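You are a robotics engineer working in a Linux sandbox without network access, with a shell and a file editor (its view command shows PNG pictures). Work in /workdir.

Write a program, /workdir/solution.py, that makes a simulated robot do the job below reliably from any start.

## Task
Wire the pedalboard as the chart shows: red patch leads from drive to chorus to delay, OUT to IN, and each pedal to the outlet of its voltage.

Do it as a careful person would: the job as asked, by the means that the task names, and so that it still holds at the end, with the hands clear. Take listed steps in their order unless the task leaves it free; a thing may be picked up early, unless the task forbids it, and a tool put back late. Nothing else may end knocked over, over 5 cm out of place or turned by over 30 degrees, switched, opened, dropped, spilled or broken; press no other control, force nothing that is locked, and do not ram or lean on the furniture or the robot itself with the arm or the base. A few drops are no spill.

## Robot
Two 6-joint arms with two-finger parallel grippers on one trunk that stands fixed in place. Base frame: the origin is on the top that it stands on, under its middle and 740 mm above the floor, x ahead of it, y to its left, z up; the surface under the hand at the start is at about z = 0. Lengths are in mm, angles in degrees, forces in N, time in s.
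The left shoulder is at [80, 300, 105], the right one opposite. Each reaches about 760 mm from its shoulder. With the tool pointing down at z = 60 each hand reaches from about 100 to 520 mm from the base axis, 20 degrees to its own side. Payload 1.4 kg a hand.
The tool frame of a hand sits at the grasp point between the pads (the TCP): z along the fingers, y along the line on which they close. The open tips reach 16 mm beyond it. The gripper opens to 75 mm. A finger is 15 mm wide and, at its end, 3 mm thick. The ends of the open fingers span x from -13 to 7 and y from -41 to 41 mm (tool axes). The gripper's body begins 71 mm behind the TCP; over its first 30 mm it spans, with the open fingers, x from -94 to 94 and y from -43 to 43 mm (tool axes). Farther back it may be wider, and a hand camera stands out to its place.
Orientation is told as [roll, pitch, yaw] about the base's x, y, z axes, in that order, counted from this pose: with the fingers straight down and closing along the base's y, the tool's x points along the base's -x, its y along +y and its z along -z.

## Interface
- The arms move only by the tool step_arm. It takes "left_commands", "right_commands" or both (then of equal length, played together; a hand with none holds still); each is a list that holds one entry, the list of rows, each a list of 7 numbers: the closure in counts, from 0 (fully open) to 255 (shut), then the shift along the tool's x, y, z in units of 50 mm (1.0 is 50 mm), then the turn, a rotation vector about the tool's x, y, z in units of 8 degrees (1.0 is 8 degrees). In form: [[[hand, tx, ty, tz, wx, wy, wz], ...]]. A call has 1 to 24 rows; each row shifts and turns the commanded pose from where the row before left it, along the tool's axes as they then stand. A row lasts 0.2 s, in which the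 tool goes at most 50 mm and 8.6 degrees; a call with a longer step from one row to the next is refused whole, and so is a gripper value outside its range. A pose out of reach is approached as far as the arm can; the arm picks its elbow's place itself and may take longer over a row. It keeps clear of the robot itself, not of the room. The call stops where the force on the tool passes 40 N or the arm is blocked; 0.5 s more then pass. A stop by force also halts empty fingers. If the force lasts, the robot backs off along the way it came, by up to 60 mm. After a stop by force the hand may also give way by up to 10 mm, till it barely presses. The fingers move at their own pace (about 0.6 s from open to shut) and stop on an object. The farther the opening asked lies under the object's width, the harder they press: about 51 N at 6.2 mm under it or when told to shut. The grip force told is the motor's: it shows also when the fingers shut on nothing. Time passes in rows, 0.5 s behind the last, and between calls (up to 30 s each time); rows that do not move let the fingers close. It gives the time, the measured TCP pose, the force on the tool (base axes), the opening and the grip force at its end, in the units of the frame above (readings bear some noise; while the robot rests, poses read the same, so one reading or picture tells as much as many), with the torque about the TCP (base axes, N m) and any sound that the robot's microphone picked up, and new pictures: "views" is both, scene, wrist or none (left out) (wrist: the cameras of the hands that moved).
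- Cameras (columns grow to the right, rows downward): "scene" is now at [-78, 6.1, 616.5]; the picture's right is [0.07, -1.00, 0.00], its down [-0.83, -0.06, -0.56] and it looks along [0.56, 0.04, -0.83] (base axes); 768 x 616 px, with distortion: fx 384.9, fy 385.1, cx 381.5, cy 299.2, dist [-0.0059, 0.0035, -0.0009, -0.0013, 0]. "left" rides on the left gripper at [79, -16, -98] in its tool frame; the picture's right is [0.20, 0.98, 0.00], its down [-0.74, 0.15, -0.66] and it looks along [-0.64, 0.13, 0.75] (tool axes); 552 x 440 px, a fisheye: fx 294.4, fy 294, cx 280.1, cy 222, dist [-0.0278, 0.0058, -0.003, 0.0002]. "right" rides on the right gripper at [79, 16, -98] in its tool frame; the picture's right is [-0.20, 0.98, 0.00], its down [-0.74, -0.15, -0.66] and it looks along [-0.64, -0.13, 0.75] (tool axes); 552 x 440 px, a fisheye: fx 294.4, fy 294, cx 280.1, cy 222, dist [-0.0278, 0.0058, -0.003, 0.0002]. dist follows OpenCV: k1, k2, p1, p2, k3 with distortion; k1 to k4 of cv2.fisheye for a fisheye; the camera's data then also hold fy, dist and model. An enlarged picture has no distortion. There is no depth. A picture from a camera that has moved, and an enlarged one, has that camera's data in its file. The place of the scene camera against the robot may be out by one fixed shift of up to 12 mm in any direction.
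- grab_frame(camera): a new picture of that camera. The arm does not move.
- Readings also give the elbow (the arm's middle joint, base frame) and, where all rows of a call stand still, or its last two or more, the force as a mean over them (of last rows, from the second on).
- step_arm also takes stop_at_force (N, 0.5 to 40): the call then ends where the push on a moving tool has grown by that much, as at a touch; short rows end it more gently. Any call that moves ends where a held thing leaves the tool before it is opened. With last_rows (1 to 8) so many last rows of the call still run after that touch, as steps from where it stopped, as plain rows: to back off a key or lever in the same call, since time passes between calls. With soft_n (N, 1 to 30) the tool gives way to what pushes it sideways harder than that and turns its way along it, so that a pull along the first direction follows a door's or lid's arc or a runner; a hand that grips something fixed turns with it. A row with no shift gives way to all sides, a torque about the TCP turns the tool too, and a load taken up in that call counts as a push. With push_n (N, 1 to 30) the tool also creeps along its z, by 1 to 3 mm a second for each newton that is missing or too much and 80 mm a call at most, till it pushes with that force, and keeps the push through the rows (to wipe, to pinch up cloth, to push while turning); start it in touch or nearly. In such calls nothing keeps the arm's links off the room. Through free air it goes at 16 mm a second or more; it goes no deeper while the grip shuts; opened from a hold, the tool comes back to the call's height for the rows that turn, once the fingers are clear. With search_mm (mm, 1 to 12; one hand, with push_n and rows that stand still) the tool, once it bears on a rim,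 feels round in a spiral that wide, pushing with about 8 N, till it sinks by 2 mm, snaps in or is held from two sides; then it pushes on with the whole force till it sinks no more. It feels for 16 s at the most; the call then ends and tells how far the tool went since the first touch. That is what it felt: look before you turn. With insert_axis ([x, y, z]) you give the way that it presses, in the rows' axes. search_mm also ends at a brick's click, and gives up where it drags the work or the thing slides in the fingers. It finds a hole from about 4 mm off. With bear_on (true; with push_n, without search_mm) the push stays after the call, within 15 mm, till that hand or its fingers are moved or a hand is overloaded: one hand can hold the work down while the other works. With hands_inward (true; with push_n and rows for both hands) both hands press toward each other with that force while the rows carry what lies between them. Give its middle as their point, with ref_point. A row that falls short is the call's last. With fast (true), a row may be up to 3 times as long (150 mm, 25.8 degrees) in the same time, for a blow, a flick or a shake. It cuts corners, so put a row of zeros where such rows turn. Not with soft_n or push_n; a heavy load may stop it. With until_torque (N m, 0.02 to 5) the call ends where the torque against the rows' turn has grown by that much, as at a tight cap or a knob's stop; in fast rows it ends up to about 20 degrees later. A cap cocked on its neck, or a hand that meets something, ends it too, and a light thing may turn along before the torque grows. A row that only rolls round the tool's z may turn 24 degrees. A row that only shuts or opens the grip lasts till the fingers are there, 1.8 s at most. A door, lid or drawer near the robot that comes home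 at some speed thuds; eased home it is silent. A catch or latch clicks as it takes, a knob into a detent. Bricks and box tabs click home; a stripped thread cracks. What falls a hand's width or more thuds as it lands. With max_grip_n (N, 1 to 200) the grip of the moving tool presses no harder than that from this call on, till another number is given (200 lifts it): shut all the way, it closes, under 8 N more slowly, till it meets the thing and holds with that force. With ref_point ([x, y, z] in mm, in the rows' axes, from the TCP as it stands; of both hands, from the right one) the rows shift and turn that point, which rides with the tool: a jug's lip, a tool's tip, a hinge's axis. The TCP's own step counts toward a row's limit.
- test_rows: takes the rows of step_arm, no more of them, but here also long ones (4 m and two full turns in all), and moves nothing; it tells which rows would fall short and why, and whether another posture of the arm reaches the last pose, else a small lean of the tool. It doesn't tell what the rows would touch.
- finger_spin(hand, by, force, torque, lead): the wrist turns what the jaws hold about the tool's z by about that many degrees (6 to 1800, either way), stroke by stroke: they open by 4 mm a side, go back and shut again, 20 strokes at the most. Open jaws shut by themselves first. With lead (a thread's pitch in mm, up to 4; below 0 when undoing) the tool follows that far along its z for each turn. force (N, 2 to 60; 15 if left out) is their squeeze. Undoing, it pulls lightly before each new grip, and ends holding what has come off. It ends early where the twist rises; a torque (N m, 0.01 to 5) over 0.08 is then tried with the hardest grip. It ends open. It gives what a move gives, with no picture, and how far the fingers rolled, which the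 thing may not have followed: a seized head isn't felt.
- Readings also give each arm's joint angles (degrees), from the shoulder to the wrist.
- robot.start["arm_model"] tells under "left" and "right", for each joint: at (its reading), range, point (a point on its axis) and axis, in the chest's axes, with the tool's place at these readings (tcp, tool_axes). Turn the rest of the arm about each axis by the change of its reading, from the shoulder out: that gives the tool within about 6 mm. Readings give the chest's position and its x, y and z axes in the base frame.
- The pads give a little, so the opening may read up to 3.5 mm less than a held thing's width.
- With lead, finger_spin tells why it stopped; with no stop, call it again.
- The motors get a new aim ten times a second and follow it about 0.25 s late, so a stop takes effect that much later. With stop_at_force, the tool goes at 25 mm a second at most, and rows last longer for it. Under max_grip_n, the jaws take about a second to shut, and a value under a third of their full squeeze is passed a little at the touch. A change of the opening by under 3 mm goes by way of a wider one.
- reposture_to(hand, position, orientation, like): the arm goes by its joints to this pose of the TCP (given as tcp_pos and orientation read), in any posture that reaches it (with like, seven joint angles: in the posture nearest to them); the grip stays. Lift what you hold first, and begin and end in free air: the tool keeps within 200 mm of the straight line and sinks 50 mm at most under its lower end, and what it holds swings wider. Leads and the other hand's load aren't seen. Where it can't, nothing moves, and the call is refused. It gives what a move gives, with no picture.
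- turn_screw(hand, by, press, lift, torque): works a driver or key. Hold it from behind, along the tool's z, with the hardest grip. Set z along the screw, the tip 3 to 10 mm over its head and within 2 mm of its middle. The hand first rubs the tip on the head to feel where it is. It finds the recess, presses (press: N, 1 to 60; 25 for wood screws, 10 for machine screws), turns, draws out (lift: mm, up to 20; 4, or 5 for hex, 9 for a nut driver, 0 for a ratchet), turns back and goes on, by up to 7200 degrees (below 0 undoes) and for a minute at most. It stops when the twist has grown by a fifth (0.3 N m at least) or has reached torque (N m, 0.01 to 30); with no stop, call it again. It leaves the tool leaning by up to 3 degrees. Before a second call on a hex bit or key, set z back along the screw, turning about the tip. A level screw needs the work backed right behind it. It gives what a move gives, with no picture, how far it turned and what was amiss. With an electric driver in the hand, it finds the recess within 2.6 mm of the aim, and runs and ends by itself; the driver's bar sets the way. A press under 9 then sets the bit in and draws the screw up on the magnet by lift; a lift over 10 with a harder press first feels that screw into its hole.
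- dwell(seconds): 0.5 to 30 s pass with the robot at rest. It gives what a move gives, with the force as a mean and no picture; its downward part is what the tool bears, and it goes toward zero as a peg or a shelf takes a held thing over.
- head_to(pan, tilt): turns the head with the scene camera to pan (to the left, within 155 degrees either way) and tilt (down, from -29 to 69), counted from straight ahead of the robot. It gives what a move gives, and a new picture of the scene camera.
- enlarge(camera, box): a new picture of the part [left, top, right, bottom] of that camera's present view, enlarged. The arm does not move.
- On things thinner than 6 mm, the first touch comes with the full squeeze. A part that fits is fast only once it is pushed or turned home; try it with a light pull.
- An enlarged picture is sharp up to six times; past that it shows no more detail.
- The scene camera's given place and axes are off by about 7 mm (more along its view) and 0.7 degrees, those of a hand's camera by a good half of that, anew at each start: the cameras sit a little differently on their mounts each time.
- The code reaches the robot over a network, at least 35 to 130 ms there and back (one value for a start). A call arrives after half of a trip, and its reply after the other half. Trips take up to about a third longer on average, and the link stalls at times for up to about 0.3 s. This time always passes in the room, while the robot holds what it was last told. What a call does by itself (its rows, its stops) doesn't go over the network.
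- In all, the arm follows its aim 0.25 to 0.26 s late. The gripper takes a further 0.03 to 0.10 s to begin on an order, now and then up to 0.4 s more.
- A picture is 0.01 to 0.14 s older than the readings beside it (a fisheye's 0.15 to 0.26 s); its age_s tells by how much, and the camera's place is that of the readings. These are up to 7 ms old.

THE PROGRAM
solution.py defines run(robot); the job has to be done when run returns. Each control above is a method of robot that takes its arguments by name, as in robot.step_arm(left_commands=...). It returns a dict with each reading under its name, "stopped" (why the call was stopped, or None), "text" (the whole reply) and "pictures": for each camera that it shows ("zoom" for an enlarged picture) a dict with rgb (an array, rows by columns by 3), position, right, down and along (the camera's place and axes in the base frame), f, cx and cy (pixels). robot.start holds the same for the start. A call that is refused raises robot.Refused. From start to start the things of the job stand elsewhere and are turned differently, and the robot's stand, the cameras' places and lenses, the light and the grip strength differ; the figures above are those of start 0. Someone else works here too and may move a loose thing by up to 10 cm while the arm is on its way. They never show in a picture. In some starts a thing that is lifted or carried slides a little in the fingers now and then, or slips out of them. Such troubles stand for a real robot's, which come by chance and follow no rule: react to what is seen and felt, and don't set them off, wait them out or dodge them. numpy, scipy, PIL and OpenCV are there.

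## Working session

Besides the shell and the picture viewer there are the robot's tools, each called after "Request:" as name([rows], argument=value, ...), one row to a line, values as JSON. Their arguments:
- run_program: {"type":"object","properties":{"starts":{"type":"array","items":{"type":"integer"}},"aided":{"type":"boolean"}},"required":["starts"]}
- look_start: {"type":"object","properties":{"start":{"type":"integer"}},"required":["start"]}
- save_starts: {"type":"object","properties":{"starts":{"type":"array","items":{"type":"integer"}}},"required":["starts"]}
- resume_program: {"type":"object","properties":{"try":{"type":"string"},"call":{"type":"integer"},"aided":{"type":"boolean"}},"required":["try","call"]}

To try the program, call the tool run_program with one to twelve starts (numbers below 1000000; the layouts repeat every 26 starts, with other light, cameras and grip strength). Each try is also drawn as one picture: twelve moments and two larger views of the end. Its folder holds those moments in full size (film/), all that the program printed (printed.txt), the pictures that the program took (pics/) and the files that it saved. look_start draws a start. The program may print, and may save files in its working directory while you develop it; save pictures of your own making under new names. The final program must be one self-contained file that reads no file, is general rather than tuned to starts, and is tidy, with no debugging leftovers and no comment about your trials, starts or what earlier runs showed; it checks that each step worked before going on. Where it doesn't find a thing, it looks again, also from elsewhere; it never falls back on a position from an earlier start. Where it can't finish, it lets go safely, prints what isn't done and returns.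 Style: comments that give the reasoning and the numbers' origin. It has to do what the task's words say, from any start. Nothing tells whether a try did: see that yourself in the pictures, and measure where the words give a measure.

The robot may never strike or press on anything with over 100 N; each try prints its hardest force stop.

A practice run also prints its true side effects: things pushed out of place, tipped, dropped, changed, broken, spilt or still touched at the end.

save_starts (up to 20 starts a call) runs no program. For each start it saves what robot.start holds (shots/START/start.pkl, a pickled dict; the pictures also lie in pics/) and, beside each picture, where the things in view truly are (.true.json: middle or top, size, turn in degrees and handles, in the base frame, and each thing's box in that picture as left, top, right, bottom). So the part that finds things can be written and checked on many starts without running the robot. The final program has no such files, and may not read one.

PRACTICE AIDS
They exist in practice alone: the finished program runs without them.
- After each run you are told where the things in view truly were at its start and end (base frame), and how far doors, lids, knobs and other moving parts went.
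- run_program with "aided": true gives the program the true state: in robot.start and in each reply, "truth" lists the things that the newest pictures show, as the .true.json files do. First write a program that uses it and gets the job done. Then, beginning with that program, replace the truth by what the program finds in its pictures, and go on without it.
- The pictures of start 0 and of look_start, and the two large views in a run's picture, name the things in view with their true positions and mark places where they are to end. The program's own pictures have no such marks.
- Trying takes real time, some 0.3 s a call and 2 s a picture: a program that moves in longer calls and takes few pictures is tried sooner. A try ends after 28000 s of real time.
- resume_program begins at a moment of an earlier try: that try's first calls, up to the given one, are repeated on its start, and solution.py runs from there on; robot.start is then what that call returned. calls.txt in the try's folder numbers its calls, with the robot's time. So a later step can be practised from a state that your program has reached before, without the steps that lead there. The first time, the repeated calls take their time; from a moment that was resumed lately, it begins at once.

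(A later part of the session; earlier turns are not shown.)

View /workdir/runs/046_start372/film.png

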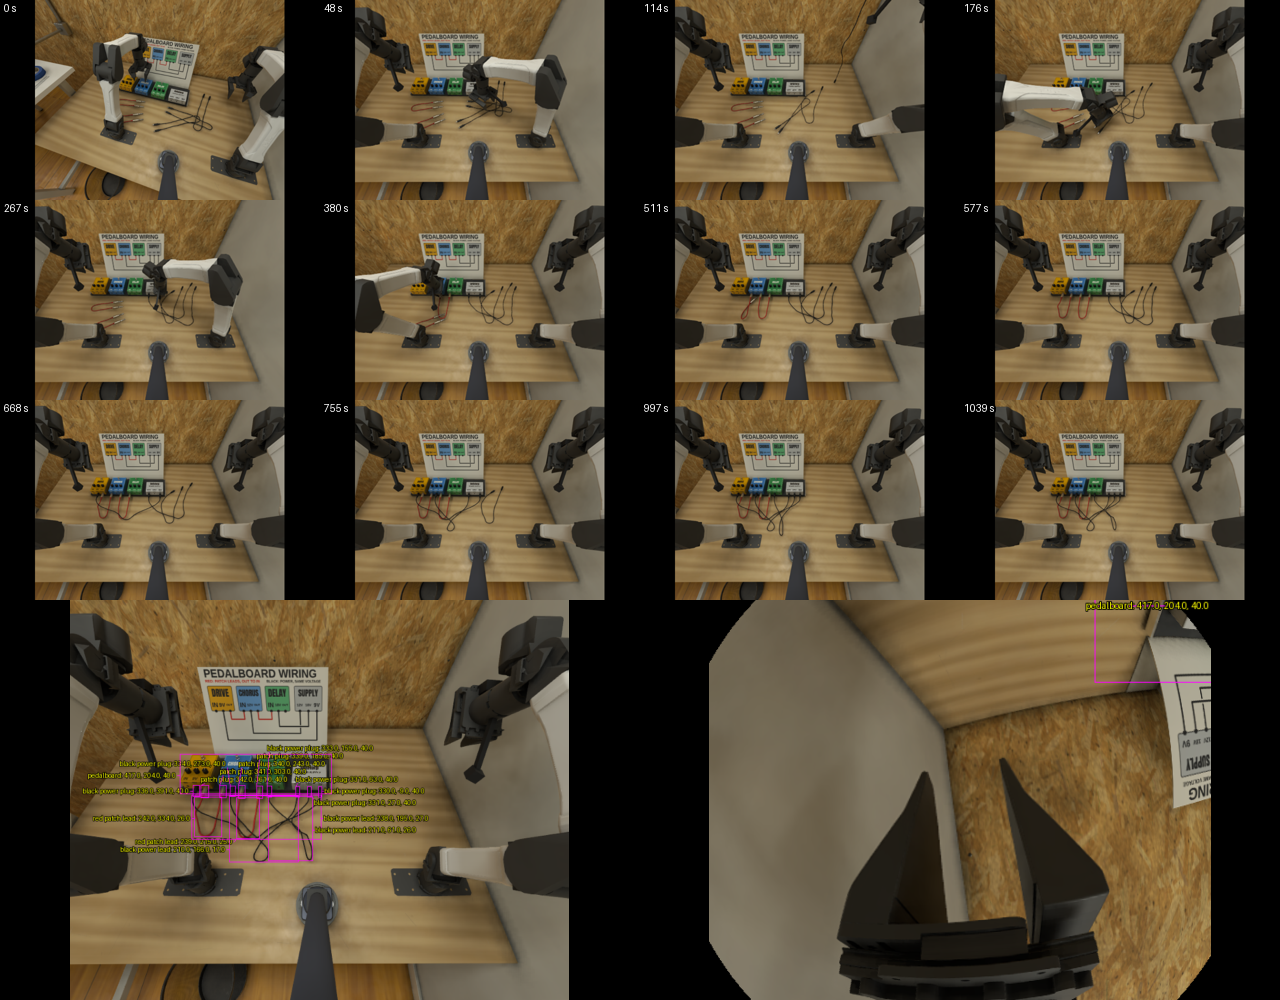

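Request:
run_program(starts=[376,377,378,379,380,381,382,383,384,385,386,387])

```text
start 376: the program ran to its end; ended at 763 s after 708 calls; force stops 0; side effects: none; picture: runs/047_start376/film.png
truly, at the start (base frame, mm): red patch lead middle [224.0, 301.0, 7.0]; patch plug middle [243.0, 200.0, 7.0], turned 14.0 degrees; patch plug middle [204.0, 207.0, 9.0], turned 10.0 degrees; red patch lead middle [310.0, 304.0, 3.0]; patch plug middle [361.0, 210.0, 7.0], turned -123.0 degrees; patch plug middle [323.0, 204.0, 7.0], turned 13.0 degrees; black power lead middle [306.0, -164.0, 3.0]; black power plug middle [231.0, -34.0, 6.0], turned -8.0 degrees; black power plug middle [274.0, -16.0, 6.0], turned -113.0 degrees; black power lead middle [272.0, -52.0, 3.0]; black power plug middle [268.0, 102.0, 5.0], turned -3.0 degrees; black power plug middle [309.0, 89.0, 5.0], turned -4.0 degrees; black power lead middle [375.0, -375.0, 2.0]; black power plug middle [489.0, -277.0, 6.0], turned -50.0 degrees; black power plug middle [511.0, -310.0, 6.0], turned -47.0 degrees; pedalboard middle [471.0, 53.0, 40.0], turned -90.0 degrees
truly, at the end (base frame, mm): red patch lead middle [299.0, 62.0, 30.0]; patch plug middle [394.0, 91.0, 40.0], turned 91.0 degrees; patch plug middle [394.0, 33.0, 40.0], turned 92.0 degrees; red patch lead middle [293.0, 179.0, 26.0]; patch plug middle [394.0, 209.0, 40.0], turned -89.0 degrees; patch plug middle [394.0, 151.0, 40.0], turned 82.0 degrees; black power lead middle [263.0, 15.0, 18.0]; black power plug middle [388.0, -89.0, 40.0], turned 74.0 degrees; black power plug middle [388.0, 121.0, 40.0], turned -86.0 degrees; black power lead middle [293.0, 41.0, 27.0]; black power plug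 middle [388.0, -161.0, 40.0], turned 84.0 degrees; black power plug middle [388.0, 239.0, 40.0], turned -89.0 degrees; black power lead middle [252.0, -67.0, 25.0]; black power plug middle [388.0, 3.0, 40.0], turned -95.0 degrees; black power plug middle [388.0, -125.0, 40.0], turned 84.0 degrees; pedalboard middle [471.0, 53.0, 40.0], turned -90.0 degrees
Setback: the right arm can't reach

start 377: the program ran to its end; ended at 684 s after 622 calls; force stops 0; side effects: none; picture: runs/047_start377/film.png
truly, at the start (base frame, mm): red patch lead middle [235.0, 212.0, 3.0]; patch plug middle [219.0, 109.0, 7.0], turned -66.0 degrees; patch plug middle [181.0, 122.0, 7.0], turned -74.0 degrees; red patch lead middle [342.0, 304.0, 3.0]; patch plug middle [340.0, 199.0, 7.0], turned -58.0 degrees; patch plug middle [301.0, 208.0, 7.0], turned -66.0 degrees; black power lead middle [274.0, -37.0, 2.0]; black power plug middle [271.0, 119.0, 6.0], turned 11.0 degrees; black power plug middle [309.0, 105.0, 6.0], turned 8.0 degrees; black power lead middle [291.0, -223.0, 3.0]; black power plug middle [276.0, -73.0, 6.0], turned -6.0 degrees; black power plug middle [317.0, -75.0, 5.0], turned 175.0 degrees; black power lead middle [350.0, -270.0, 4.0]; black power plug middle [498.0, -244.0, 6.0], turned -71.0 degrees; black power plug middle [501.0, -284.0, 6.0], turned 91.0 degrees; pedalboard middle [463.0, 43.0, 40.0], turned -91.0 degrees
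truly, at the end (base frame, mm): red patch lead middle [285.0, 58.0, 25.0]; patch plug middle [387.0, 83.0, 40.0], turned -90.0 degrees; patch plug middle [386.0, 25.0, 40.0], turned 78.0 degrees; red patch lead middle [288.0, 174.0, 27.0]; patch plug middle [390.0, 201.0, 40.0], turned -90.0 degrees; patch plug middle [388.0, 143.0, 40.0], turned 73.0 degrees; black power lead middle [303.0, 31.0, 32.0]; black power plug middle [384.0, 230.0, 40.0], turned 90.0 degrees; black power plug middle [374.0, -169.0, 40.0], turned -90.0 degrees; black power lead middle [261.0, -3.0, 25.0]; black power plug middle [381.0, 113.0, 40.0], turned 99.0 degrees; black power plug middle [376.0, -97.0, 40.0], turned 78.0 degrees; black power lead middle [241.0, -56.0, 19.0]; black power plug middle [378.0, -5.0, 39.0], turned 99.0 degrees; black power plug middle [375.0, -133.0, 40.0], turned -89.0 degrees; pedalboard middle [463.0, 43.0, 40.0], turned -91.0 degrees

start 378: the program ran to its end; ended at 764 s after 652 calls; force stops 0; side effects: none; picture: runs/047_start378/film.png
truly, at the start (base frame, mm): red patch lead middle [193.0, 155.0, 3.0]; patch plug middle [180.0, 51.0, 7.0], turned -64.0 degrees; patch plug middle [142.0, 64.0, 7.0], turned -72.0 degrees; red patch lead middle [270.0, 250.0, 3.0]; patch plug middle [332.0, 166.0, 7.0], turned -20.0 degrees; patch plug middle [296.0, 149.0, 7.0], turned -28.0 degrees; black power lead middle [209.0, -235.0, 2.0]; black power plug middle [214.0, -85.0, 6.0], turned -2.0 degrees; black power plug middle [253.0, -91.0, 6.0], turned 1.0 degrees; black power lead middle [342.0, -106.0, 2.0]; black power plug middle [283.0, 32.0, 6.0], turned 23.0 degrees; black power plug middle [321.0, 43.0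, 6.0], turned 26.0 degrees; black power lead middle [258.0, -377.0, 2.0]; black power plug middle [407.0, -351.0, 6.0], turned -82.0 degrees; black power plug middle [407.0, -392.0, 6.0], turned -79.0 degrees; pedalboard middle [462.0, 10.0, 40.0], turned -90.0 degrees
truly, at the end (base frame, mm): red patch lead middle [284.0, 21.0, 27.0]; patch plug middle [386.0, 49.0, 40.0], turned -89.0 degrees; patch plug middle [385.0, -9.0, 40.0], turned 84.0 degrees; red patch lead middle [285.0, 137.0, 28.0]; patch plug middle [386.0, 167.0, 40.0], turned -89.0 degrees; patch plug middle [386.0, 109.0, 40.0], turned 82.0 degrees; black power lead middle [256.0, -29.0, 23.0]; black power plug middle [379.0, 79.0, 40.0], turned 90.0 degrees; black power plug middle [378.0, -131.0, 40.0], turned 73.0 degrees; black power lead middle [287.0, -2.0, 31.0]; black power plug middle [378.0, -203.0, 40.0], turned -84.0 degrees; black power plug middle [380.0, 196.0, 40.0], turned -90.0 degrees; black power lead middle [242.0, -108.0, 26.0]; black power plug middle [379.0, -39.0, 41.0], turned 80.0 degrees; black power plug middle [378.0, -167.0, 40.0], turned -95.0 degrees; steel rule middle [170.0, 590.0, 201.0], turned 8.0 degrees
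Setback: the right hand doesn't feel one patch cable
Setback: the left arm was stopped (stopped in row 1 (left hand): the held thing left the tool; the commanded pose is now the measured one)

start 379: the program ran to its end; ended at 672 s after 612 calls; force stops 0; side effects: none; picture: runs/047_start379/film.png
truly, at the start (base frame, mm): red patch lead middle [258.0, 178.0, 3.0]; patch plug middle [281.0, 76.0, 7.0], turned -45.0 degrees; patch plug middle [241.0, 75.0, 7.0], turned -52.0 degrees; red patch lead middle [366.0, 260.0, 3.0]; patch plug middle [362.0, 156.0, 7.0], turned -108.0 degrees; patch plug middle [323.0, 165.0, 7.0], turned -46.0 degrees; black power lead middle [252.0, -156.0, 2.0]; black power plug middle [216.0, -17.0, 6.0], turned 27.0 degrees; black power plug middle [253.0, -3.0, 6.0], turned 28.0 degrees; black power lead middle [389.0, -241.0, 2.0]; black power plug middle [303.0, -117.0, 6.0], turned 35.0 degrees; black power plug middle [339.0, -99.0, 6.0], turned 38.0 degrees; black power lead middle [471.0, -380.0, 2.0]; black power plug middle [589.0, -287.0, 6.0], turned -52.0 degrees; black power plug middle [610.0, -321.0, 6.0], turned -49.0 degrees; pedalboard middle [471.0, 3.0, 40.0], turned -90.0 degrees
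truly, at the end (base frame, mm): red patch lead middle [293.0, 11.0, 27.0]; patch plug middle [394.0, 41.0, 40.0], turned -89.0 degrees; patch plug middle [394.0, -17.0, 40.0], turned 87.0 degrees; red patch lead middle [293.0, 129.0, 27.0]; patch plug middle [394.0, 159.0, 40.0], turned -89.0 degrees; patch plug middle [394.0, 101.0, 40.0], turned -76.0 degrees; black power lead middle [266.0, -34.0, 24.0]; black power plug middle [388.0, 71.0, 40.0], turned -89.0 degrees; black power plug middle [388.0, -139.0, 40.0], turned -67.0 degrees; black power lead middle [293.0, -9.0, 29.0]; black power plug middle [388.0, -211.0, 40.0], turned -88.0 degrees; black power plug middle [388.0, 189.0, 40.0], turned -90.0 degrees; black power lead middle [252.0, -118.0, 26.0]; black power plug middle [388.0, -47.0, 40.0], turned 86.0 degrees; black power plug middle [388.0, -175.0, 40.0], turned -90.0 degrees; pedalboard middle [471.0, 3.0, 40.0], turned -90.0 degrees

start 380: the program ran to its end; ended at 713 s after 628 calls; force stops 0; side effects: none; picture: runs/047_start380/film.png
truly, at the start (base frame, mm): red patch lead middle [158.0, 188.0, 3.0]; patch plug middle [234.0, 115.0, 7.0], turned -11.0 degrees; patch plug middle [201.0, 93.0, 7.0], turned -19.0 degrees; red patch lead middle [347.0, 284.0, 3.0]; patch plug middle [351.0, 179.0, 7.0], turned -55.0 degrees; patch plug middle [311.0, 186.0, 7.0], turned -63.0 degrees; black power lead middle [268.0, -129.0, 3.0]; black power plug middle [220.0, 13.0, 5.0], turned -167.0 degrees; black power plug middle [258.0, 22.0, 5.0], turned -168.0 degrees; black power lead middle [374.0, -96.0, 2.0]; black power plug middle [312.0, 41.0, 6.0], turned 24.0 degrees; black power plug middle [351.0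, 53.0, 6.0], turned 27.0 degrees; black power lead middle [307.0, -259.0, 3.0]; black power plug middle [439.0, -329.0, 6.0], turned 52.0 degrees; black power plug middle [417.0, -363.0, 6.0], turned -48.0 degrees; pedalboard middle [462.0, -11.0, 40.0], turned -89.0 degrees
truly, at the end (base frame, mm): red patch lead middle [284.0, -4.0, 25.0]; patch plug middle [385.0, 25.0, 40.0], turned -87.0 degrees; patch plug middle [386.0, -32.0, 40.0], turned 87.0 degrees; red patch lead middle [281.0, 112.0, 27.0]; patch plug middle [382.0, 143.0, 40.0], turned -88.0 degrees; patch plug middle [383.0, 85.0, 40.0], turned 78.0 degrees; black power lead middle [256.0, -54.0, 18.0]; black power plug middle [382.0, -155.0, 40.0], turned 83.0 degrees; black power plug middle [378.0, 55.0, 40.0], turned -96.0 degrees; black power lead middle [248.0, -146.0, 16.0]; black power plug middle [383.0, -191.0, 40.0], turned 94.0 degrees; black power plug middle [380.0, -63.0, 40.0], turned -98.0 degrees; black power lead middle [305.0, -30.0, 29.0]; black power plug middle [375.0, 173.0, 40.0], turned 93.0 degrees; black power plug middle [384.0, -226.0, 40.0], turned -80.0 degrees; pedalboard middle [463.0, -11.0, 40.0], turned -89.0 degrees

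start 381: the program ran to its end; ended at 727 s after 654 calls; force stops 0; side effects: none; picture: runs/047_start381/film.png
truly, at the start (base frame, mm): red patch lead middle [184.0, 296.0, 3.0]; patch plug middle [209.0, 194.0, 7.0], turned -9.0 degrees; patch plug middle [169.0, 194.0, 7.0], turned -7.0 degrees; red patch lead middle [249.0, 280.0, 3.0]; patch plug middle [296.0, 187.0, 7.0], turned -153.0 degrees; patch plug middle [258.0, 175.0, 7.0], turned -148.0 degrees; black power lead middle [245.0, -117.0, 3.0]; black power plug middle [163.0, 11.0, 6.0], turned 24.0 degrees; black power plug middle [201.0, 26.0, 6.0], turned 14.0 degrees; black power lead middle [228.0, -69.0, 3.0]; black power plug middle [239.0, 78.0, 5.0], turned -13.0 degrees; black power plug middle [279.0, 75.0, 5.0], turned -9.0 degrees; black power lead middle [366.0, -268.0, 2.0]; black power plug middle [516.0, -256.0, 6.0], turned -83.0 degrees; black power plug middle [514.0, -296.0, 6.0], turned -75.0 degrees; pedalboard middle [409.0, 50.0, 40.0], turned -89.0 degrees
truly, at the end (base frame, mm): red patch lead middle [231.0, 55.0, 25.0]; patch plug middle [331.0, 87.0, 40.0], turned -87.0 degrees; patch plug middle [332.0, 29.0, 40.0], turned 82.0 degrees; red patch lead middle [228.0, 173.0, 27.0]; patch plug middle [329.0, 205.0, 40.0], turned -88.0 degrees; patch plug middle [330.0, 147.0, 40.0], turned 82.0 degrees; black power lead middle [233.0, 35.0, 28.0]; black power plug middle [322.0, 234.0, 40.0], turned 90.0 degrees; black power plug middle [329.0, -165.0, 40.0], turned -102.0 degrees; black power lead middle [203.0, 7.0, 17.0]; black power plug middle [328.0, -93.0, 40.0], turned -88.0 degrees; black power plug middle [325.0, 117.0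, 40.0], turned 90.0 degrees; black power lead middle [224.0, -104.0, 21.0]; black power plug middle [327.0, -1.0, 40.0], turned 88.0 degrees; black power plug middle [329.0, -129.0, 40.0], turned -82.0 degrees; pedalboard middle [409.0, 50.0, 40.0], turned -89.0 degrees

start 382: the program ran to its end; ended at 838 s after 790 calls; force stops 0; side effects: none; picture: runs/047_start382/film.png
truly, at the start (base frame, mm): red patch lead middle [160.0, 320.0, 3.0]; patch plug middle [226.0, 239.0, 7.0], turned -18.0 degrees; patch plug middle [191.0, 220.0, 7.0], turned -25.0 degrees; red patch lead middle [357.0, 312.0, 3.0]; patch plug middle [333.0, 211.0, 7.0], turned -143.0 degrees; patch plug middle [296.0, 227.0, 7.0], turned -52.0 degrees; black power lead middle [269.0, -1.0, 3.0]; black power plug middle [183.0, 122.0, 5.0], turned -152.0 degrees; black power plug middle [218.0, 141.0, 5.0], turned -151.0 degrees; black power lead middle [279.0, -95.0, 3.0]; black power plug middle [288.0, 54.0, 6.0], turned -111.0 degrees; black power plug middle [326.0, 48.0, 6.0], turned -180.0 degrees; black power lead middle [428.0, -154.0, 2.0]; black power plug middle [574.0, -189.0, 6.0], turned -105.0 degrees; black power plug middle [561.0, -226.0, 6.0], turned 58.0 degrees; pedalboard middle [466.0, 127.0, 40.0], turned -91.0 degrees
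truly, at the end (base frame, mm): red patch lead middle [289.0, 139.0, 23.0]; patch plug middle [390.0, 167.0, 40.0], turned -89.0 degrees; patch plug middle [389.0, 109.0, 40.0], turned 85.0 degrees; red patch lead middle [290.0, 257.0, 28.0]; patch plug middle [392.0, 285.0, 40.0], turned -90.0 degrees; patch plug middle [391.0, 227.0, 40.0], turned 82.0 degrees; black power lead middle [260.0, 94.0, 16.0]; black power plug middle [380.0, -13.0, 40.0], turned 81.0 degrees; black power plug middle [384.0, 197.0, 40.0], turned 89.0 degrees; black power lead middle [314.0, 127.0, 30.0]; black power plug middle [386.0, 315.0, 40.0], turned -89.0 degrees; black power plug middle [379.0, -85.0, 40.0], turned -88.0 degrees; black power lead middle [245.0, 13.0, 26.0]; black power plug middle [382.0, 79.0, 40.0], turned -85.0 degrees; black power plug middle [379.0, -49.0, 40.0], turned -102.0 degrees; pedalboard middle [466.0, 127.0, 40.0], turned -91.0 degrees
Setback: a plug has come out of the drive
Setback: the grip is too near the tip for the plug to go in

start 383: the program ran to its end; ended at 748 s after 698 calls; force stops 0; side effects: none; picture: runs/047_start383/film.png
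truly, at the start (base frame, mm): red patch lead middle [230.0, 315.0, 3.0]; patch plug middle [247.0, 211.0, 7.0], turned -116.0 degrees; patch plug middle [207.0, 213.0, 7.0], turned -30.0 degrees; red patch lead middle [184.0, 149.0, 3.0]; patch plug middle [214.0, 49.0, 7.0], turned -108.0 degrees; patch plug middle [174.0, 45.0, 7.0], turned -23.0 degrees; black power lead middle [244.0, -183.0, 3.0]; black power plug middle [176.0, -49.0, 5.0], turned 19.0 degrees; black power plug middle [213.0, -36.0, 5.0], turned 19.0 degrees; black power lead middle [204.0, -78.0, 5.0]; black power plug middle [273.0, 53.0, 6.0], turned -33.0 degrees; black power plug middle [306.0, 30.0, 6.0], turned -25.0 degrees; black power lead middle [357.0, -306.0, 2.0]; black power plug middle [492.0, -373.0, 6.0], turned -118.0 degrees; black power plug middle [470.0, -406.0, 6.0], turned -119.0 degrees; pedalboard middle [413.0, -24.0, 40.0], turned -91.0 degrees
truly, at the end (base frame, mm): red patch lead middle [236.0, 104.0, 27.0]; patch plug middle [337.0, 133.0, 40.0], turned -89.0 degrees; patch plug middle [337.0, 75.0, 40.0], turned 85.0 degrees; red patch lead middle [235.0, -13.0, 25.0]; patch plug middle [336.0, 15.0, 40.0], turned -90.0 degrees; patch plug middle [336.0, -43.0, 40.0], turned 78.0 degrees; black power lead middle [255.0, -39.0, 32.0]; black power plug middle [331.0, 162.0, 40.0], turned -84.0 degrees; black power plug middle [327.0, -237.0, 40.0], turned -89.0 degrees; black power lead middle [210.0, -65.0, 20.0]; black power plug middle [328.0, -165.0, 40.0], turned -85.0 degrees; black power plug middle [330.0, 45.0, 40.0], turned 97.0 degrees; black power lead middle [221.0, -177.0, 26.0]; black power plug middle [329.0, -74.0, 40.0], turned 90.0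 degrees; black power plug middle [328.0, -202.0, 40.0], turned -86.0 degrees; steel rule middle [120.0, 540.0, 201.0], turned 8.0 degrees

start 384: the program ran to its end; ended at 728 s after 678 calls; force stops 0; side effects: none; picture: runs/047_start384/film.png
truly, at the start (base frame, mm): red patch lead middle [249.0, 328.0, 3.0]; patch plug middle [269.0, 225.0, 7.0], turned -5.0 degrees; patch plug middle [229.0, 225.0, 7.0], turned -39.0 degrees; red patch lead middle [292.0, 190.0, 3.0]; patch plug middle [323.0, 99.0, 7.0], turned 8.0 degrees; patch plug middle [286.0, 84.0, 7.0], turned -150.0 degrees; black power lead middle [292.0, -190.0, 3.0]; black power plug middle [229.0, -45.0, 6.0], turned 176.0 degrees; black power plug middle [271.0, -48.0, 6.0], turned -33.0 degrees; black power lead middle [299.0, -175.0, 4.0]; black power plug middle [304.0, -22.0, 5.0], turned -10.0 degrees; black power plug middle [343.0, -33.0, 5.0], turned -11.0 degrees; black power lead middle [322.0, -367.0, 2.0]; black power plug middle [455.0, -296.0, 6.0], turned -62.0 degrees; black power plug middle [469.0, -334.0, 6.0], turned -59.0 degrees; pedalboard middle [461.0, -2.0, 40.0], turned -90.0 degrees
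truly, at the end (base frame, mm): red patch lead middle [282.0, 123.0, 27.0]; patch plug middle [383.0, 153.0, 40.0], turned -87.0 degrees; patch plug middle [384.0, 95.0, 40.0], turned 83.0 degrees; red patch lead middle [288.0, 27.0, 25.0]; patch plug middle [384.0, 35.0, 40.0], turned -87.0 degrees; patch plug middle [384.0, -23.0, 40.0], turned -37.0 degrees; black power lead middle [312.0, -17.0, 31.0]; black power plug middle [380.0, -217.0, 40.0], turned 96.0 degrees; black power plug middle [377.0, 183.0, 40.0], turned -89.0 degrees; black power lead middle [255.0, -43.0, 17.0]; black power plug middle [379.0, -145.0, 40.0], turned -87.0 degrees; black power plug middle [378.0, 65.0, 40.0], turned -90.0 degrees; black power lead middle [244.0, -131.0, 17.0]; black power plug middle [379.0, -181.0, 40.0], turned -79.0 degrees; black power plug middle [378.0, -53.0, 40.0], turned -66.0 degrees; steel rule middle [170.0, 590.0, 201.0], turned 8.0 degrees

start 385: the program ran to its end; ended at 723 s after 633 calls; force stops 0; side effects: none; picture: runs/047_start385/film.png
truly, at the start (base frame, mm): red patch lead middle [157.0, 244.0, 3.0]; patch plug middle [235.0, 174.0, 7.0], turned -9.0 degrees; patch plug middle [203.0, 150.0, 7.0], turned -16.0 degrees; red patch lead middle [311.0, 268.0, 3.0]; patch plug middle [354.0, 173.0, 7.0], turned -33.0 degrees; patch plug middle [315.0, 164.0, 7.0], turned -41.0 degrees; black power lead middle [200.0, -131.0, 2.0]; black power plug middle [208.0, 19.0, 6.0], turned -3.0 degrees; black power plug middle [248.0, 11.0, 6.0], turned 0.0 degrees; black power lead middle [337.0, -171.0, 2.0]; black power plug middle [319.0, -21.0, 6.0], turned 7.0 degrees; black power plug middle [359.0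, -22.0, 6.0], turned 10.0 degrees; black power lead middle [378.0, -464.0, 2.0]; black power plug middle [483.0, -356.0, 6.0], turned -44.0 degrees; black power plug middle [508.0, -387.0, 6.0], turned -41.0 degrees; pedalboard middle [466.0, -7.0, 40.0], turned -89.0 degrees
truly, at the end (base frame, mm): red patch lead middle [288.0, 1.0, 25.0]; patch plug middle [388.0, 30.0, 40.0], turned -88.0 degrees; patch plug middle [389.0, -28.0, 40.0], turned -87.0 degrees; red patch lead middle [286.0, 117.0, 26.0]; patch plug middle [387.0, 148.0, 40.0], turned -88.0 degrees; patch plug middle [387.0, 90.0, 40.0], turned 56.0 degrees; black power lead middle [306.0, -25.0, 30.0]; black power plug middle [380.0, 178.0, 40.0], turned -88.0 degrees; black power plug middle [386.0, -222.0, 40.0], turned 29.0 degrees; black power lead middle [259.0, -49.0, 19.0]; black power plug middle [385.0, -150.0, 40.0], turned 77.0 degrees; black power plug middle [382.0, 60.0, 40.0], turned -86.0 degrees; black power lead middle [249.0, -130.0, 24.0]; black power plug middle [383.0, -58.0, 40.0], turned 92.0 degrees; black power plug middle [385.0, -186.0, 40.0], turned -75.0 degrees; pedalboard middle [466.0, -7.0, 40.0], turned -89.0 degrees

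start 386: the program ran to its end; ended at 764 s after 665 calls; force stops 0; side effects: none; picture: runs/047_start386/film.png
truly, at the start (base frame, mm): red patch lead middle [208.0, 376.0, 3.0]; patch plug middle [271.0, 293.0, 7.0], turned -20.0 degrees; patch plug middle [235.0, 275.0, 7.0], turned -28.0 degrees; red patch lead middle [344.0, 401.0, 3.0]; patch plug middle [360.0, 297.0, 7.0], turned -97.0 degrees; patch plug middle [320.0, 299.0, 7.0], turned -35.0 degrees; black power lead middle [261.0, 13.0, 2.0]; black power plug middle [190.0, 146.0, 6.0], turned 28.0 degrees; black power plug middle [228.0, 160.0, 6.0], turned 31.0 degrees; black power lead middle [366.0, 60.0, 2.0]; black power plug middle [298.0, 194.0, 6.0], turned 27.0 degrees; black power plug middle [336.0, 207.0, 6.0], turned 30.0 degrees; black power lead middle [446.0, -150.0, 2.0]; black power plug middle [600.0, -145.0, 6.0], turned -105.0 degrees; black power plug middle [585.0, -182.0, 6.0], turned -105.0 degrees; pedalboard middle [460.0, 143.0, 40.0], turned -90.0 degrees
truly, at the end (base frame, mm): red patch lead middle [281.0, 151.0, 28.0]; patch plug middle [383.0, 181.0, 40.0], turned -88.0 degrees; patch plug middle [383.0, 123.0, 40.0], turned 82.0 degrees; red patch lead middle [281.0, 268.0, 26.0]; patch plug middle [382.0, 299.0, 40.0], turned -88.0 degrees; patch plug middle [382.0, 241.0, 40.0], turned 76.0 degrees; black power lead middle [253.0, 105.0, 23.0]; black power plug middle [376.0, 211.0, 40.0], turned -90.0 degrees; black power plug middle [377.0, 1.0, 40.0], turned -84.0 degrees; black power lead middle [285.0, 131.0, 29.0]; black power plug middle [378.0, -71.0, 40.0], turned -88.0 degrees; black power plug middle [376.0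, 329.0, 40.0], turned -89.0 degrees; black power lead middle [241.0, 17.0, 27.0]; black power plug middle [377.0, 93.0, 41.0], turned -67.0 degrees; black power plug middle [378.0, -35.0, 40.0], turned -91.0 degrees; pedalboard middle [460.0, 143.0, 40.0], turned -90.0 degrees

start 387: the program ran to its end; ended at 702 s after 639 calls; force stops 0; side effects: none; picture: runs/047_start387/film.png
truly, at the start (base frame, mm): red patch lead middle [166.0, 256.0, 3.0]; patch plug middle [229.0, 173.0, 7.0], turned -20.0 degrees; patch plug middle [193.0, 156.0, 7.0], turned -28.0 degrees; red patch lead middle [357.0, 245.0, 3.0]; patch plug middle [346.0, 141.0, 7.0], turned -139.0 degrees; patch plug middle [308.0, 153.0, 7.0], turned -44.0 degrees; black power lead middle [216.0, -148.0, 2.0]; black power plug middle [228.0, 2.0, 6.0], turned -2.0 degrees; black power plug middle [267.0, -6.0, 6.0], turned 6.0 degrees; black power lead middle [355.0, -146.0, 2.0]; black power plug middle [307.0, -3.0, 6.0], turned 22.0 degrees; black power plug middle [346.0, 5.0, 6.0], turned 26.0 degrees; black power lead middle [315.0, -270.0, 3.0]; black power plug middle [452.0, -210.0, 6.0], turned -96.0 degrees; black power plug middle [464.0, -249.0, 6.0], turned -39.0 degrees; pedalboard middle [457.0, 74.0, 40.0], turned -90.0 degrees
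truly, at the end (base frame, mm): red patch lead middle [279.0, 82.0, 27.0]; patch plug middle [380.0, 111.0, 40.0], turned -88.0 degrees; patch plug middle [381.0, 53.0, 40.0], turned -60.0 degrees; red patch lead middle [279.0, 199.0, 25.0]; patch plug middle [380.0, 229.0, 40.0], turned -88.0 degrees; patch plug middle [380.0, 171.0, 40.0], turned -82.0 degrees; black power lead middle [249.0, 33.0, 19.0]; black power plug middle [375.0, -69.0, 40.0], turned -84.0 degrees; black power plug middle [374.0, 141.0, 40.0], turned -85.0 degrees; black power lead middle [287.0, 60.0, 27.0]; black power plug middle [375.0, -140.0, 40.0], turned -80.0 degrees; black power plug middle [373.0, 259.0, 40.0], turned 77.0 degrees; black power lead middle [240.0, -56.0, 16.0]; black power plug middle [375.0, -105.0, 40.0], turned -84.0 degrees; black power plug middle [374.0, 23.0, 40.0], turned -78.0 degrees; pedalboard middle [457.0, 74.0, 40.0], turned -90.0 degrees
```

View /workdir/runs/047_start382/film.png

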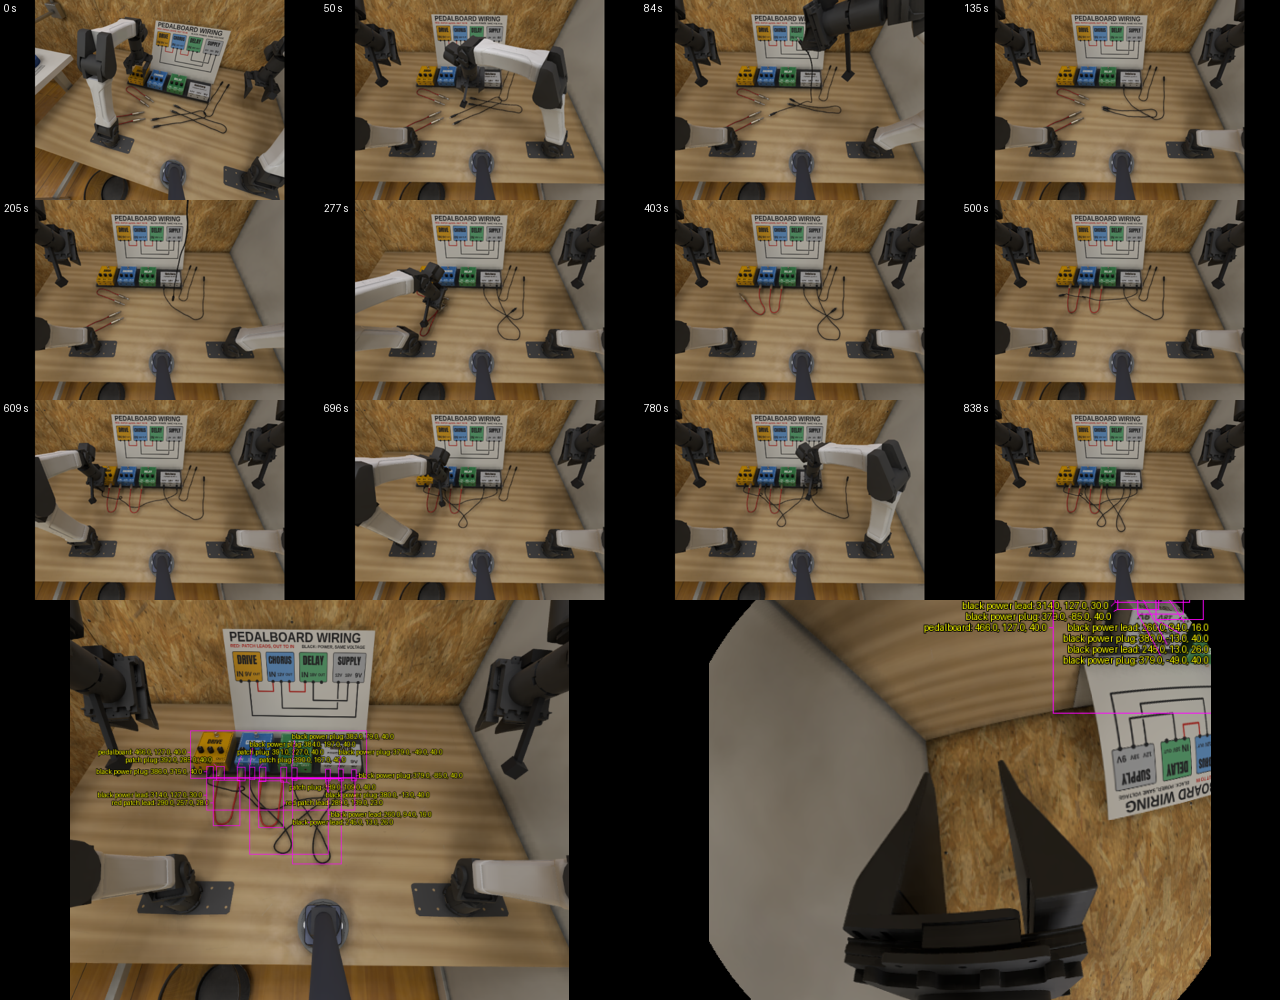

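```bash
cd /workdir; cmp solution.py runs/047_start387/solution.py && echo same; grep -n -i "open(\|pickle\|truth\|import \|start [0-9]\|trial\|earlier run\|layout\|DEV\|note(\|__import__" solution.py; sed -n 1,345p solution.py
```

```text
same
12:import itertools
14:import cv2
15:import numpy as np
16:from scipy.optimize import least_squares
17:from scipy.spatial.transform import Rotation
"""Wires the pedalboard: red patch leads from drive to chorus to delay, OUT to IN, and a power lead
from each pedal to the supply's outlet of its voltage.

The job is a loop of looking and moving. Each look finds the board and all loose plugs afresh, and
traces their cables to tell which two belong to one lead. Then the move with the least risk is made:
a plug goes into its socket, or is first carried or towed to where it can be taken. The leads lie
across one another, so a power lead is hoisted till it hangs free, and is laid down anew. The arms'
readings are centimetres off at the fingertips, so the hand cameras steer each grasp and insertion.

Lengths are in mm, angles in degrees and forces in N.
"""
import itertools

import cv2
import numpy as np
from scipy.optimize import least_squares
from scipy.spatial.transform import Rotation

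X, Y, Z = np.eye(3)


def unit(v):
    return v / (np.linalg.norm(v, axis=-1, keepdims=True) + 1e-12)


def turn(rotvec_deg):
    return Rotation.from_rotvec(np.array(rotvec_deg, float), degrees=True).as_matrix()


def about(axis, degrees):
    return turn(np.multiply.outer(degrees, axis))


def turn_of(R):
    return Rotation.from_matrix(R).as_rotvec(degrees=True)


class Pose:
    """A rigid placement, or a stack of them: R holds the axes as columns, p the origin."""

    def __init__(self, R=np.eye(3), p=np.zeros(3)):
        self.R, self.p = np.array(R, float), np.array(p, float)

    def __matmul__(self, other):
        return Pose(self.R @ other.R, (self.R @ other.p[..., None])[..., 0] + self.p)

    def __call__(self, points):
        return np.asarray(points, float) @ self.R.T + self.p

    def inv(self):
        return Pose(self.R.T, -self.R.T @ self.p)

    def nudged(self, d):
        """Shifted by d[:3] mm and turned about its own origin by d[3:] degrees (outer axes)."""
        return Pose(turn(d[3:]) @ self.R, self.p + d[:3])

    def shifted(self, d):
        return Pose(self.R, self.p + d)

    def minus(self, other):
        return np.r_[self.p - other.p, turn_of(self.R @ other.R.T)]


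class View:
    """A picture with its lens, and the camera's pose: as told by the robot, and as believed."""

    def __init__(self, pic):
        self.rgb = np.asarray(pic["rgb"], np.float32)
        self.f, self.fy = pic["f"], pic.get("fy", pic["f"])
        self.cx, self.cy = pic["cx"], pic["cy"]
        self.dist, self.fisheye = pic.get("dist"), pic.get("model") == "fisheye"
        axes = np.array([pic["right"], pic["down"], pic["along"]]).T
        self.told = Pose(Rotation.from_matrix(axes).as_matrix(), pic["position"])
        self.pose = self.told

    def lens(self, c):
        """Pixels of points given in the camera's axes."""
        x, y, z, d = c[..., 0], c[..., 1], c[..., 2], self.dist
        if self.fisheye:
            r = np.hypot(x, y) + 1e-9
            t = np.arctan2(r, z)
            t2 = t * t
            k = t * (1 + t2 * (d[0] + t2 * (d[1] + t2 * (d[2] + t2 * d[3])))) / r
            x, y = x * k, y * k
        else:
            z = np.maximum(z, 1e-3)
            x, y = x / z, y / z
            if d is not None:
                r2 = x * x + y * y
                k = 1 + r2 * (d[0] + r2 * (d[1] + r2 * d[4]))
                x, y = (x * k + 2 * d[2] * x * y + d[3] * (r2 + 2 * x * x),
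                        y * k + 2 * d[3] * x * y + d[2] * (r2 + 2 * y * y))
        return np.stack([self.f * x + self.cx, self.fy * y + self.cy], -1)

    def pixels(self, points, pose=None):
        return self.lens((pose or self.pose).inv()(points))

    def inside(self, px, margin=0):
        h, w = self.rgb.shape[:2]
        u, v = px[..., 0], px[..., 1]
        ok = (u >= margin) & (u <= w - 1 - margin) & (v >= margin) & (v <= h - 1 - margin)
        if self.fisheye:                          # the corners beyond the image circle are black
            ok &= np.hypot(u - self.cx, v - self.cy) < 0.97 * self.f - margin
        return ok

    def sample(self, points, image=None):
        """The picture's values at a 2-D grid of points; NaN where it doesn't reach."""
        px = self.pixels(points).astype(np.float32)
        out = cv2.remap(self.rgb if image is None else image, px[..., 0], px[..., 1], cv2.INTER_LINEAR)
        out[~self.inside(px)] = np.nan
        return out


def enlarged(robot, camera, view, centre, size):
    """A new, enlarged picture of the pixels around `centre` in a camera's view, with that view's pose."""
    full = np.array(view.rgb.shape[1::-1])
    size = np.minimum(size, full)
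    corner = np.clip(centre - size / 2, 0, full - size)
    zoom = View(robot.enlarge(camera=camera, box=[int(v) for v in (*corner, *(corner + size))])["pictures"]["zoom"])
    zoom.pose = view.pose
    return zoom


def grid(centre, a, b, half_a, half_b, step):
    """Points of a flat patch: columns run along a, rows along b."""
    u = np.arange(-round(half_a / step), round(half_a / step) + 1) * step
    v = np.arange(-round(half_b / step), round(half_b / step) + 1) * step
    return np.asarray(centre, float) + u[None, :, None] * a + v[:, None, None] * b


def peak(score):
    """Highest value of a 2-D map, and its place (column, row) from the middle, between pixels."""
    r, c = np.unravel_index(np.argmax(score), score.shape)
    h, w = score.shape
    if not (0 < r < h - 1 and 0 < c < w - 1):
        return -1.0, np.zeros(2)

    def vertex(a, b, c_):
        return 0.5 * (a - c_) / min(a - 2 * b + c_, -1e-9)
    return score[r, c], np.array([c - (w - 1) / 2 + vertex(*score[r, c - 1:c + 2]),
                                  r - (h - 1) / 2 + vertex(*score[r - 1:r + 2, c])])


# ---------------------------------------------------------------------------------------------
# The pedalboard. All work is planned in its frame: the origin is on the table under the middle
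# of the boxes' front plane, x runs into the sockets, y to the left, z up. The sizes are the
# product's, measured in enlarged pictures against its overall length of 502 mm.
# ---------------------------------------------------------------------------------------------
DECK = 25.0                                       # top of the board under the boxes
BOARD = (-13, -253, 0), (140, 253, DECK + 3)      # its corners, with the cheeks at its ends
SOCKET_Z = 39.0
#         name      middle y  half width  depth  top   socket pitch
BOXES = {"drive": (187.0, 47.0, 114.0, 63.0, 30.0),
         "chorus": (69.0, 47.0, 114.0, 63.0, 30.0),
         "delay": (-49.0, 47.0, 114.0, 63.0, 30.0),
         "supply": (-177.0, 56.0, 80.0, 63.0, 36.0)}
PEDALS = ("drive", "chorus", "delay")
IN, POWER, OUT = 0, 1, 2                          # a pedal's sockets from left to right
SOCKETS = {(name, k): np.array([0.0, y + (1 - k) * pitch, SOCKET_Z])
           for name, (y, _, _, _, pitch) in BOXES.items() for k in range(3)}
MOUTH = np.array([0.0, 0.2, 0.45])                # a socket's axis, against where its dark disc shows
STEP = 0.25                                       # mm per pixel of a rectified patch


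def colour_maps(rgb):
    """How yellow, blue and green each pixel is (0 to 1), whatever the light's cast."""
    r, g, b = np.moveaxis(rgb + 4, -1, 0)
    top = rgb.max(-1)
    yellow = np.clip((0.34 - b / r) / 0.1, 0, 1) * (g > 0.5 * r) * (g < 1.1 * r) * (top > 50)
    blue = np.clip((b / r - 1.35) / 0.3, 0, 1) * (b > g) * (top > 50)
    green = np.clip((g / np.maximum(r, b) - 1.15) / 0.15, 0, 1) * (top > 40)
    return np.stack([yellow, blue, green]).astype(np.float32)


def colour_model():
    """Points on the pedals and just around them, the colour map (index) to read at each, and a
    weight: above zero where that colour should show, below zero where it should not."""
    model = []
    for kind, name in enumerate(PEDALS):
        y, half, depth, top, _ = BOXES[name]
        for dy in np.linspace(2 - half, half - 2, 9):
            for x, z, w in ((0, DECK + 2, 1), (0, DECK + 7, 1), (0, DECK - 2, -1), (0, DECK - 7, -1),
                            (0, top - 17, 1), (22, top, 0.5), (depth - 5, top, 0.5), (depth + 5, top, -0.5)):
                model.append((x, y + dy, z, kind, w))
        for side in (-1, 1):
            for z in (DECK + 2, DECK + 5, DECK + 8):
                model += [(0, y + side * (half + dy), z, kind, -np.sign(dy)) for dy in (-6, -2, 2, 6)]
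    model = np.array(model)
    return model[:, :3], model[:, 3].astype(int), model[:, 4] / model[:, 4].clip(0).sum()


def find_board(view):
    """The board's frame in the frame of the view's pose, to about 10 mm: the place on the table
    where a yellow, a blue and a green box stand side by side. None if there is none. The search
    ends with the arms' reach, short of where the chart shows the same three colours."""
    step, best = 4.0, (0.5, None)
    for yaw in range(-30, 31, 6):
        axes = turn(yaw * Z)
        plane = grid([420, 0, BOXES["drive"][3]], axes[:, 1], axes[:, 0], 640, 200, step)
        maps = colour_maps(np.nan_to_num(view.sample(plane)))
        fits = []
        for name, colour in zip(PEDALS, maps):    # a box of that colour, with less of it all round
            y, half, depth = np.array(BOXES[name][:3]) / step
            inner = cv2.blur(colour, (int(2 * half), int(depth)))
            outer = cv2.blur(colour, (int(2 * half) + 10, int(depth) + 10))
            fits.append(np.roll(2 * inner - outer, (-round(depth / 2 - 4), -round(y)), (0, 1)).clip(0))
        score = np.prod(fits, 0) ** (1 / 3)
        at = np.unravel_index(score.argmax(), score.shape)
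        if score[at] > best[0]:
            best = score[at], Pose(axes, plane[at] * [1, 1, 0])
    return best[1]


def coarse_register(view, sigma):
    """Move the camera's pose till the coloured boxes fall on their colours (a cross-entropy
    search). Returns the share of the model's points that then agree."""
    maps = np.stack([cv2.GaussianBlur(m, (0, 0), 1.2) for m in colour_maps(view.rgb)])
    points, kinds, weight = colour_model()
    rng, sigma = np.random.default_rng(0), np.array(sigma, float)
    mean, cov = np.zeros(6), np.diag(sigma ** 2)
    for _ in range(18):
        d = rng.multivariate_normal(mean, cov, 500)
        px = view.lens((points - (view.pose.p + d[:, None, :3])) @ (turn(d[:, 3:]) @ view.pose.R))
        ok = view.inside(px)
        u, v = np.moveaxis(np.rint(px * ok[..., None]).astype(int), -1, 0)
        agree = (maps[kinds, v, u] * ok) @ weight
        best = d[np.argsort(0.004 * ((d / sigma) ** 2).sum(1) - agree)[:50]]
        mean, cov = best.mean(0), 1.3 * np.cov(best.T) + np.diag((0.02 * sigma) ** 2)
    view.pose = view.pose.nudged(mean)
    return agree.max()


def find_wall(view):
    """The y at which the table's hue ends on the right, along a line of 650 mm; far off if it doesn't."""
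    strip = grid([-60, -620, 0], Y, X, 200, 325, 2.0)
    rgb = cv2.GaussianBlur(view.sample(strip), (0, 0), 1) + 4
    warmth = np.log(rgb[..., 0] / rgb[..., 2])
    step = np.abs(np.ma.median(np.ma.masked_invalid(warmth[:, 4:] - warmth[:, :-4]), 0)).filled(0)
    return strip[0, step.argmax() + 2, 1] if step.max() > 0.06 else -900.0


def hole_template():
    """A socket as it looks from the front: a dark disc of about 6.5 mm in a bright face."""
    r = np.linalg.norm(grid(np.zeros(3), Y, Z, 6.5, 6.5, STEP), axis=-1)
    return cv2.GaussianBlur((r > 3.2).astype(np.float32), (0, 0), 0.4 / STEP)


class Mark:
    """A flat patch of the board with a known look, which a camera can find again."""

    def __init__(self, centre, a, b, look, socket=None):
        self.centre, self.a, self.b, self.look, self.socket = np.array(centre, float), a, b, look, socket

    def find(self, view, reach, image):
        """Where the patch shows in the picture (pixel), looking up to reach mm around."""
        h, w = self.look.shape
        patch = view.sample(grid(self.centre, self.a, self.b, (w // 2) * STEP + reach,
                                 (h // 2) * STEP + reach, STEP), image)
        if np.isnan(patch).mean() > 0.25:
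            return None
        patch[np.isnan(patch)] = np.nanmedian(patch)
        value, shift = peak(cv2.matchTemplate(patch, self.look, cv2.TM_CCOEFF_NORMED))
        if value < 0.8:
            return None
        return view.pixels(self.centre + STEP * (shift[0] * self.a + shift[1] * self.b))


HOLES = [Mark(p - 0.5 * X, Y, Z, hole_template(), key) for key, p in SOCKETS.items()]   # rims stand proud


def tones(view):
    """One grey picture for holes and one for print. Holes are dark in the strongest colour
    channel; the print is white or black, which stands out best in red on every box."""
    return np.ascontiguousarray(view.rgb.max(-1)), np.ascontiguousarray(view.rgb[..., 0])


def register(views, marks, sigma, reaches=(6, 2.5)):
    """Refine the common pose of pictures from one camera place by the marks that they show.
    The believed pose counts as a weak measurement. Returns the marks found, and their pixels."""
    start, found = views[0].pose, []
    images = [tones(v) for v in views]
    d = np.zeros(6)
    for reach in reaches:
        found = [(v, m, px) for v, (holes, ink) in zip(views, images) for m in marks
                 for px in [m.find(v, reach, holes if m.socket else ink)] if px is not None]
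        if len(found) < 3:
            break

        def misses(d_):                           # in mm at the mark's distance
            pose = start.nudged(d_)
            return np.array([(v.pixels(m.centre, pose) - px) * np.linalg.norm(m.centre - pose.p) / v.f
                             for v, m, px in found])
        for scale in (5, 1.5):                    # marks are good to about 0.2 mm
            d = least_squares(lambda d_: np.r_[misses(d_).ravel() / 0.2, d_ / sigma], d,
                              loss="cauchy", f_scale=scale).x
        found = [f for f, miss in zip(found, misses(d)) if np.linalg.norm(miss) < 0.9]
        for v in views:
            v.pose = start.nudged(d)
    return found


def print_marks(views):
    """The printed labels as the scene camera shows them now, to be found by the hand cameras.
    They stay in sight when the sockets are filled."""
    spots = []
    for (name, _), p in SOCKETS.items():
        spots.append(((0, p[1], SOCKET_Z + 17.5), Y, Z, 13, 5.5))
        spots.append(((11.0, p[1], BOXES[name][3]), Y, X, 13, 7))
    marks = []
    for centre, a, b, half_a, half_b in spots:
        for view in views:
            look = view.sample(grid(centre, a, b, half_a, half_b, STEP), tones(view)[1])
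            if not np.isnan(look).any():
                marks.append(Mark(centre, a, b, cv2.GaussianBlur(look, (0, 0), 0.55 / STEP)))
                break
    return marks


def outlets_for_pedals(views):
    """Which of the supply's outlets bears the same voltage as each pedal. The prints are compared as
    pictures: they are in one type, light or dark, and up to a third larger on the supply."""
    def printed(socket, half_y, half_x):
        points = grid([11.0, SOCKETS[socket][1], BOXES[socket[0]][3]], Y, X, half_y, half_x, STEP)
        looks = [view.sample(points, tones(view)[1]) for view in views]
        return np.nan_to_num(min(looks, key=lambda look: np.isnan(look).sum()))

    def likeness(pedal, k):
        word, outlet = printed((pedal, POWER), 11, 5), printed(("supply", k), 17, 8.5)
        words = [cv2.resize(word, None, fx=scale, fy=scale) for scale in np.arange(1, 1.35, 0.03)]
        return max(np.abs(cv2.matchTemplate(outlet, w, cv2.TM_CCOEFF_NORMED)).max() for w in words)

    alike = np.array([[likeness(pedal, k) for k in range(3)] for pedal in PEDALS])
    return max(itertools.permutations(range(3)), key=lambda outlets: alike[range(3), outlets].sum())


# ---------------------------------------------------------------------------------------------
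# The arms
# ---------------------------------------------------------------------------------------------
JOINTS = [0, 1, 3, 4, 5, 6]                       # the third of the seven readings is no joint
UPRIGHT = np.array([0, 0, 0, 0, 90, 0.0])
DOWN = np.diag([-1.0, 1.0, -1.0])                 # the tool's axes at orientation [0, 0, 0]
OPEN = 75.0
STIFFNESS = np.array([80, 80, 80, 10, 10, 10.0])  # N m per radian: read torque against the joints' lag
PLINTH = 91.0                                     # the robot's foot reaches this far ahead
ELBOW = 78.0                                      # the forearm stands out 60 mm from the elbow's middle; and a margin
```

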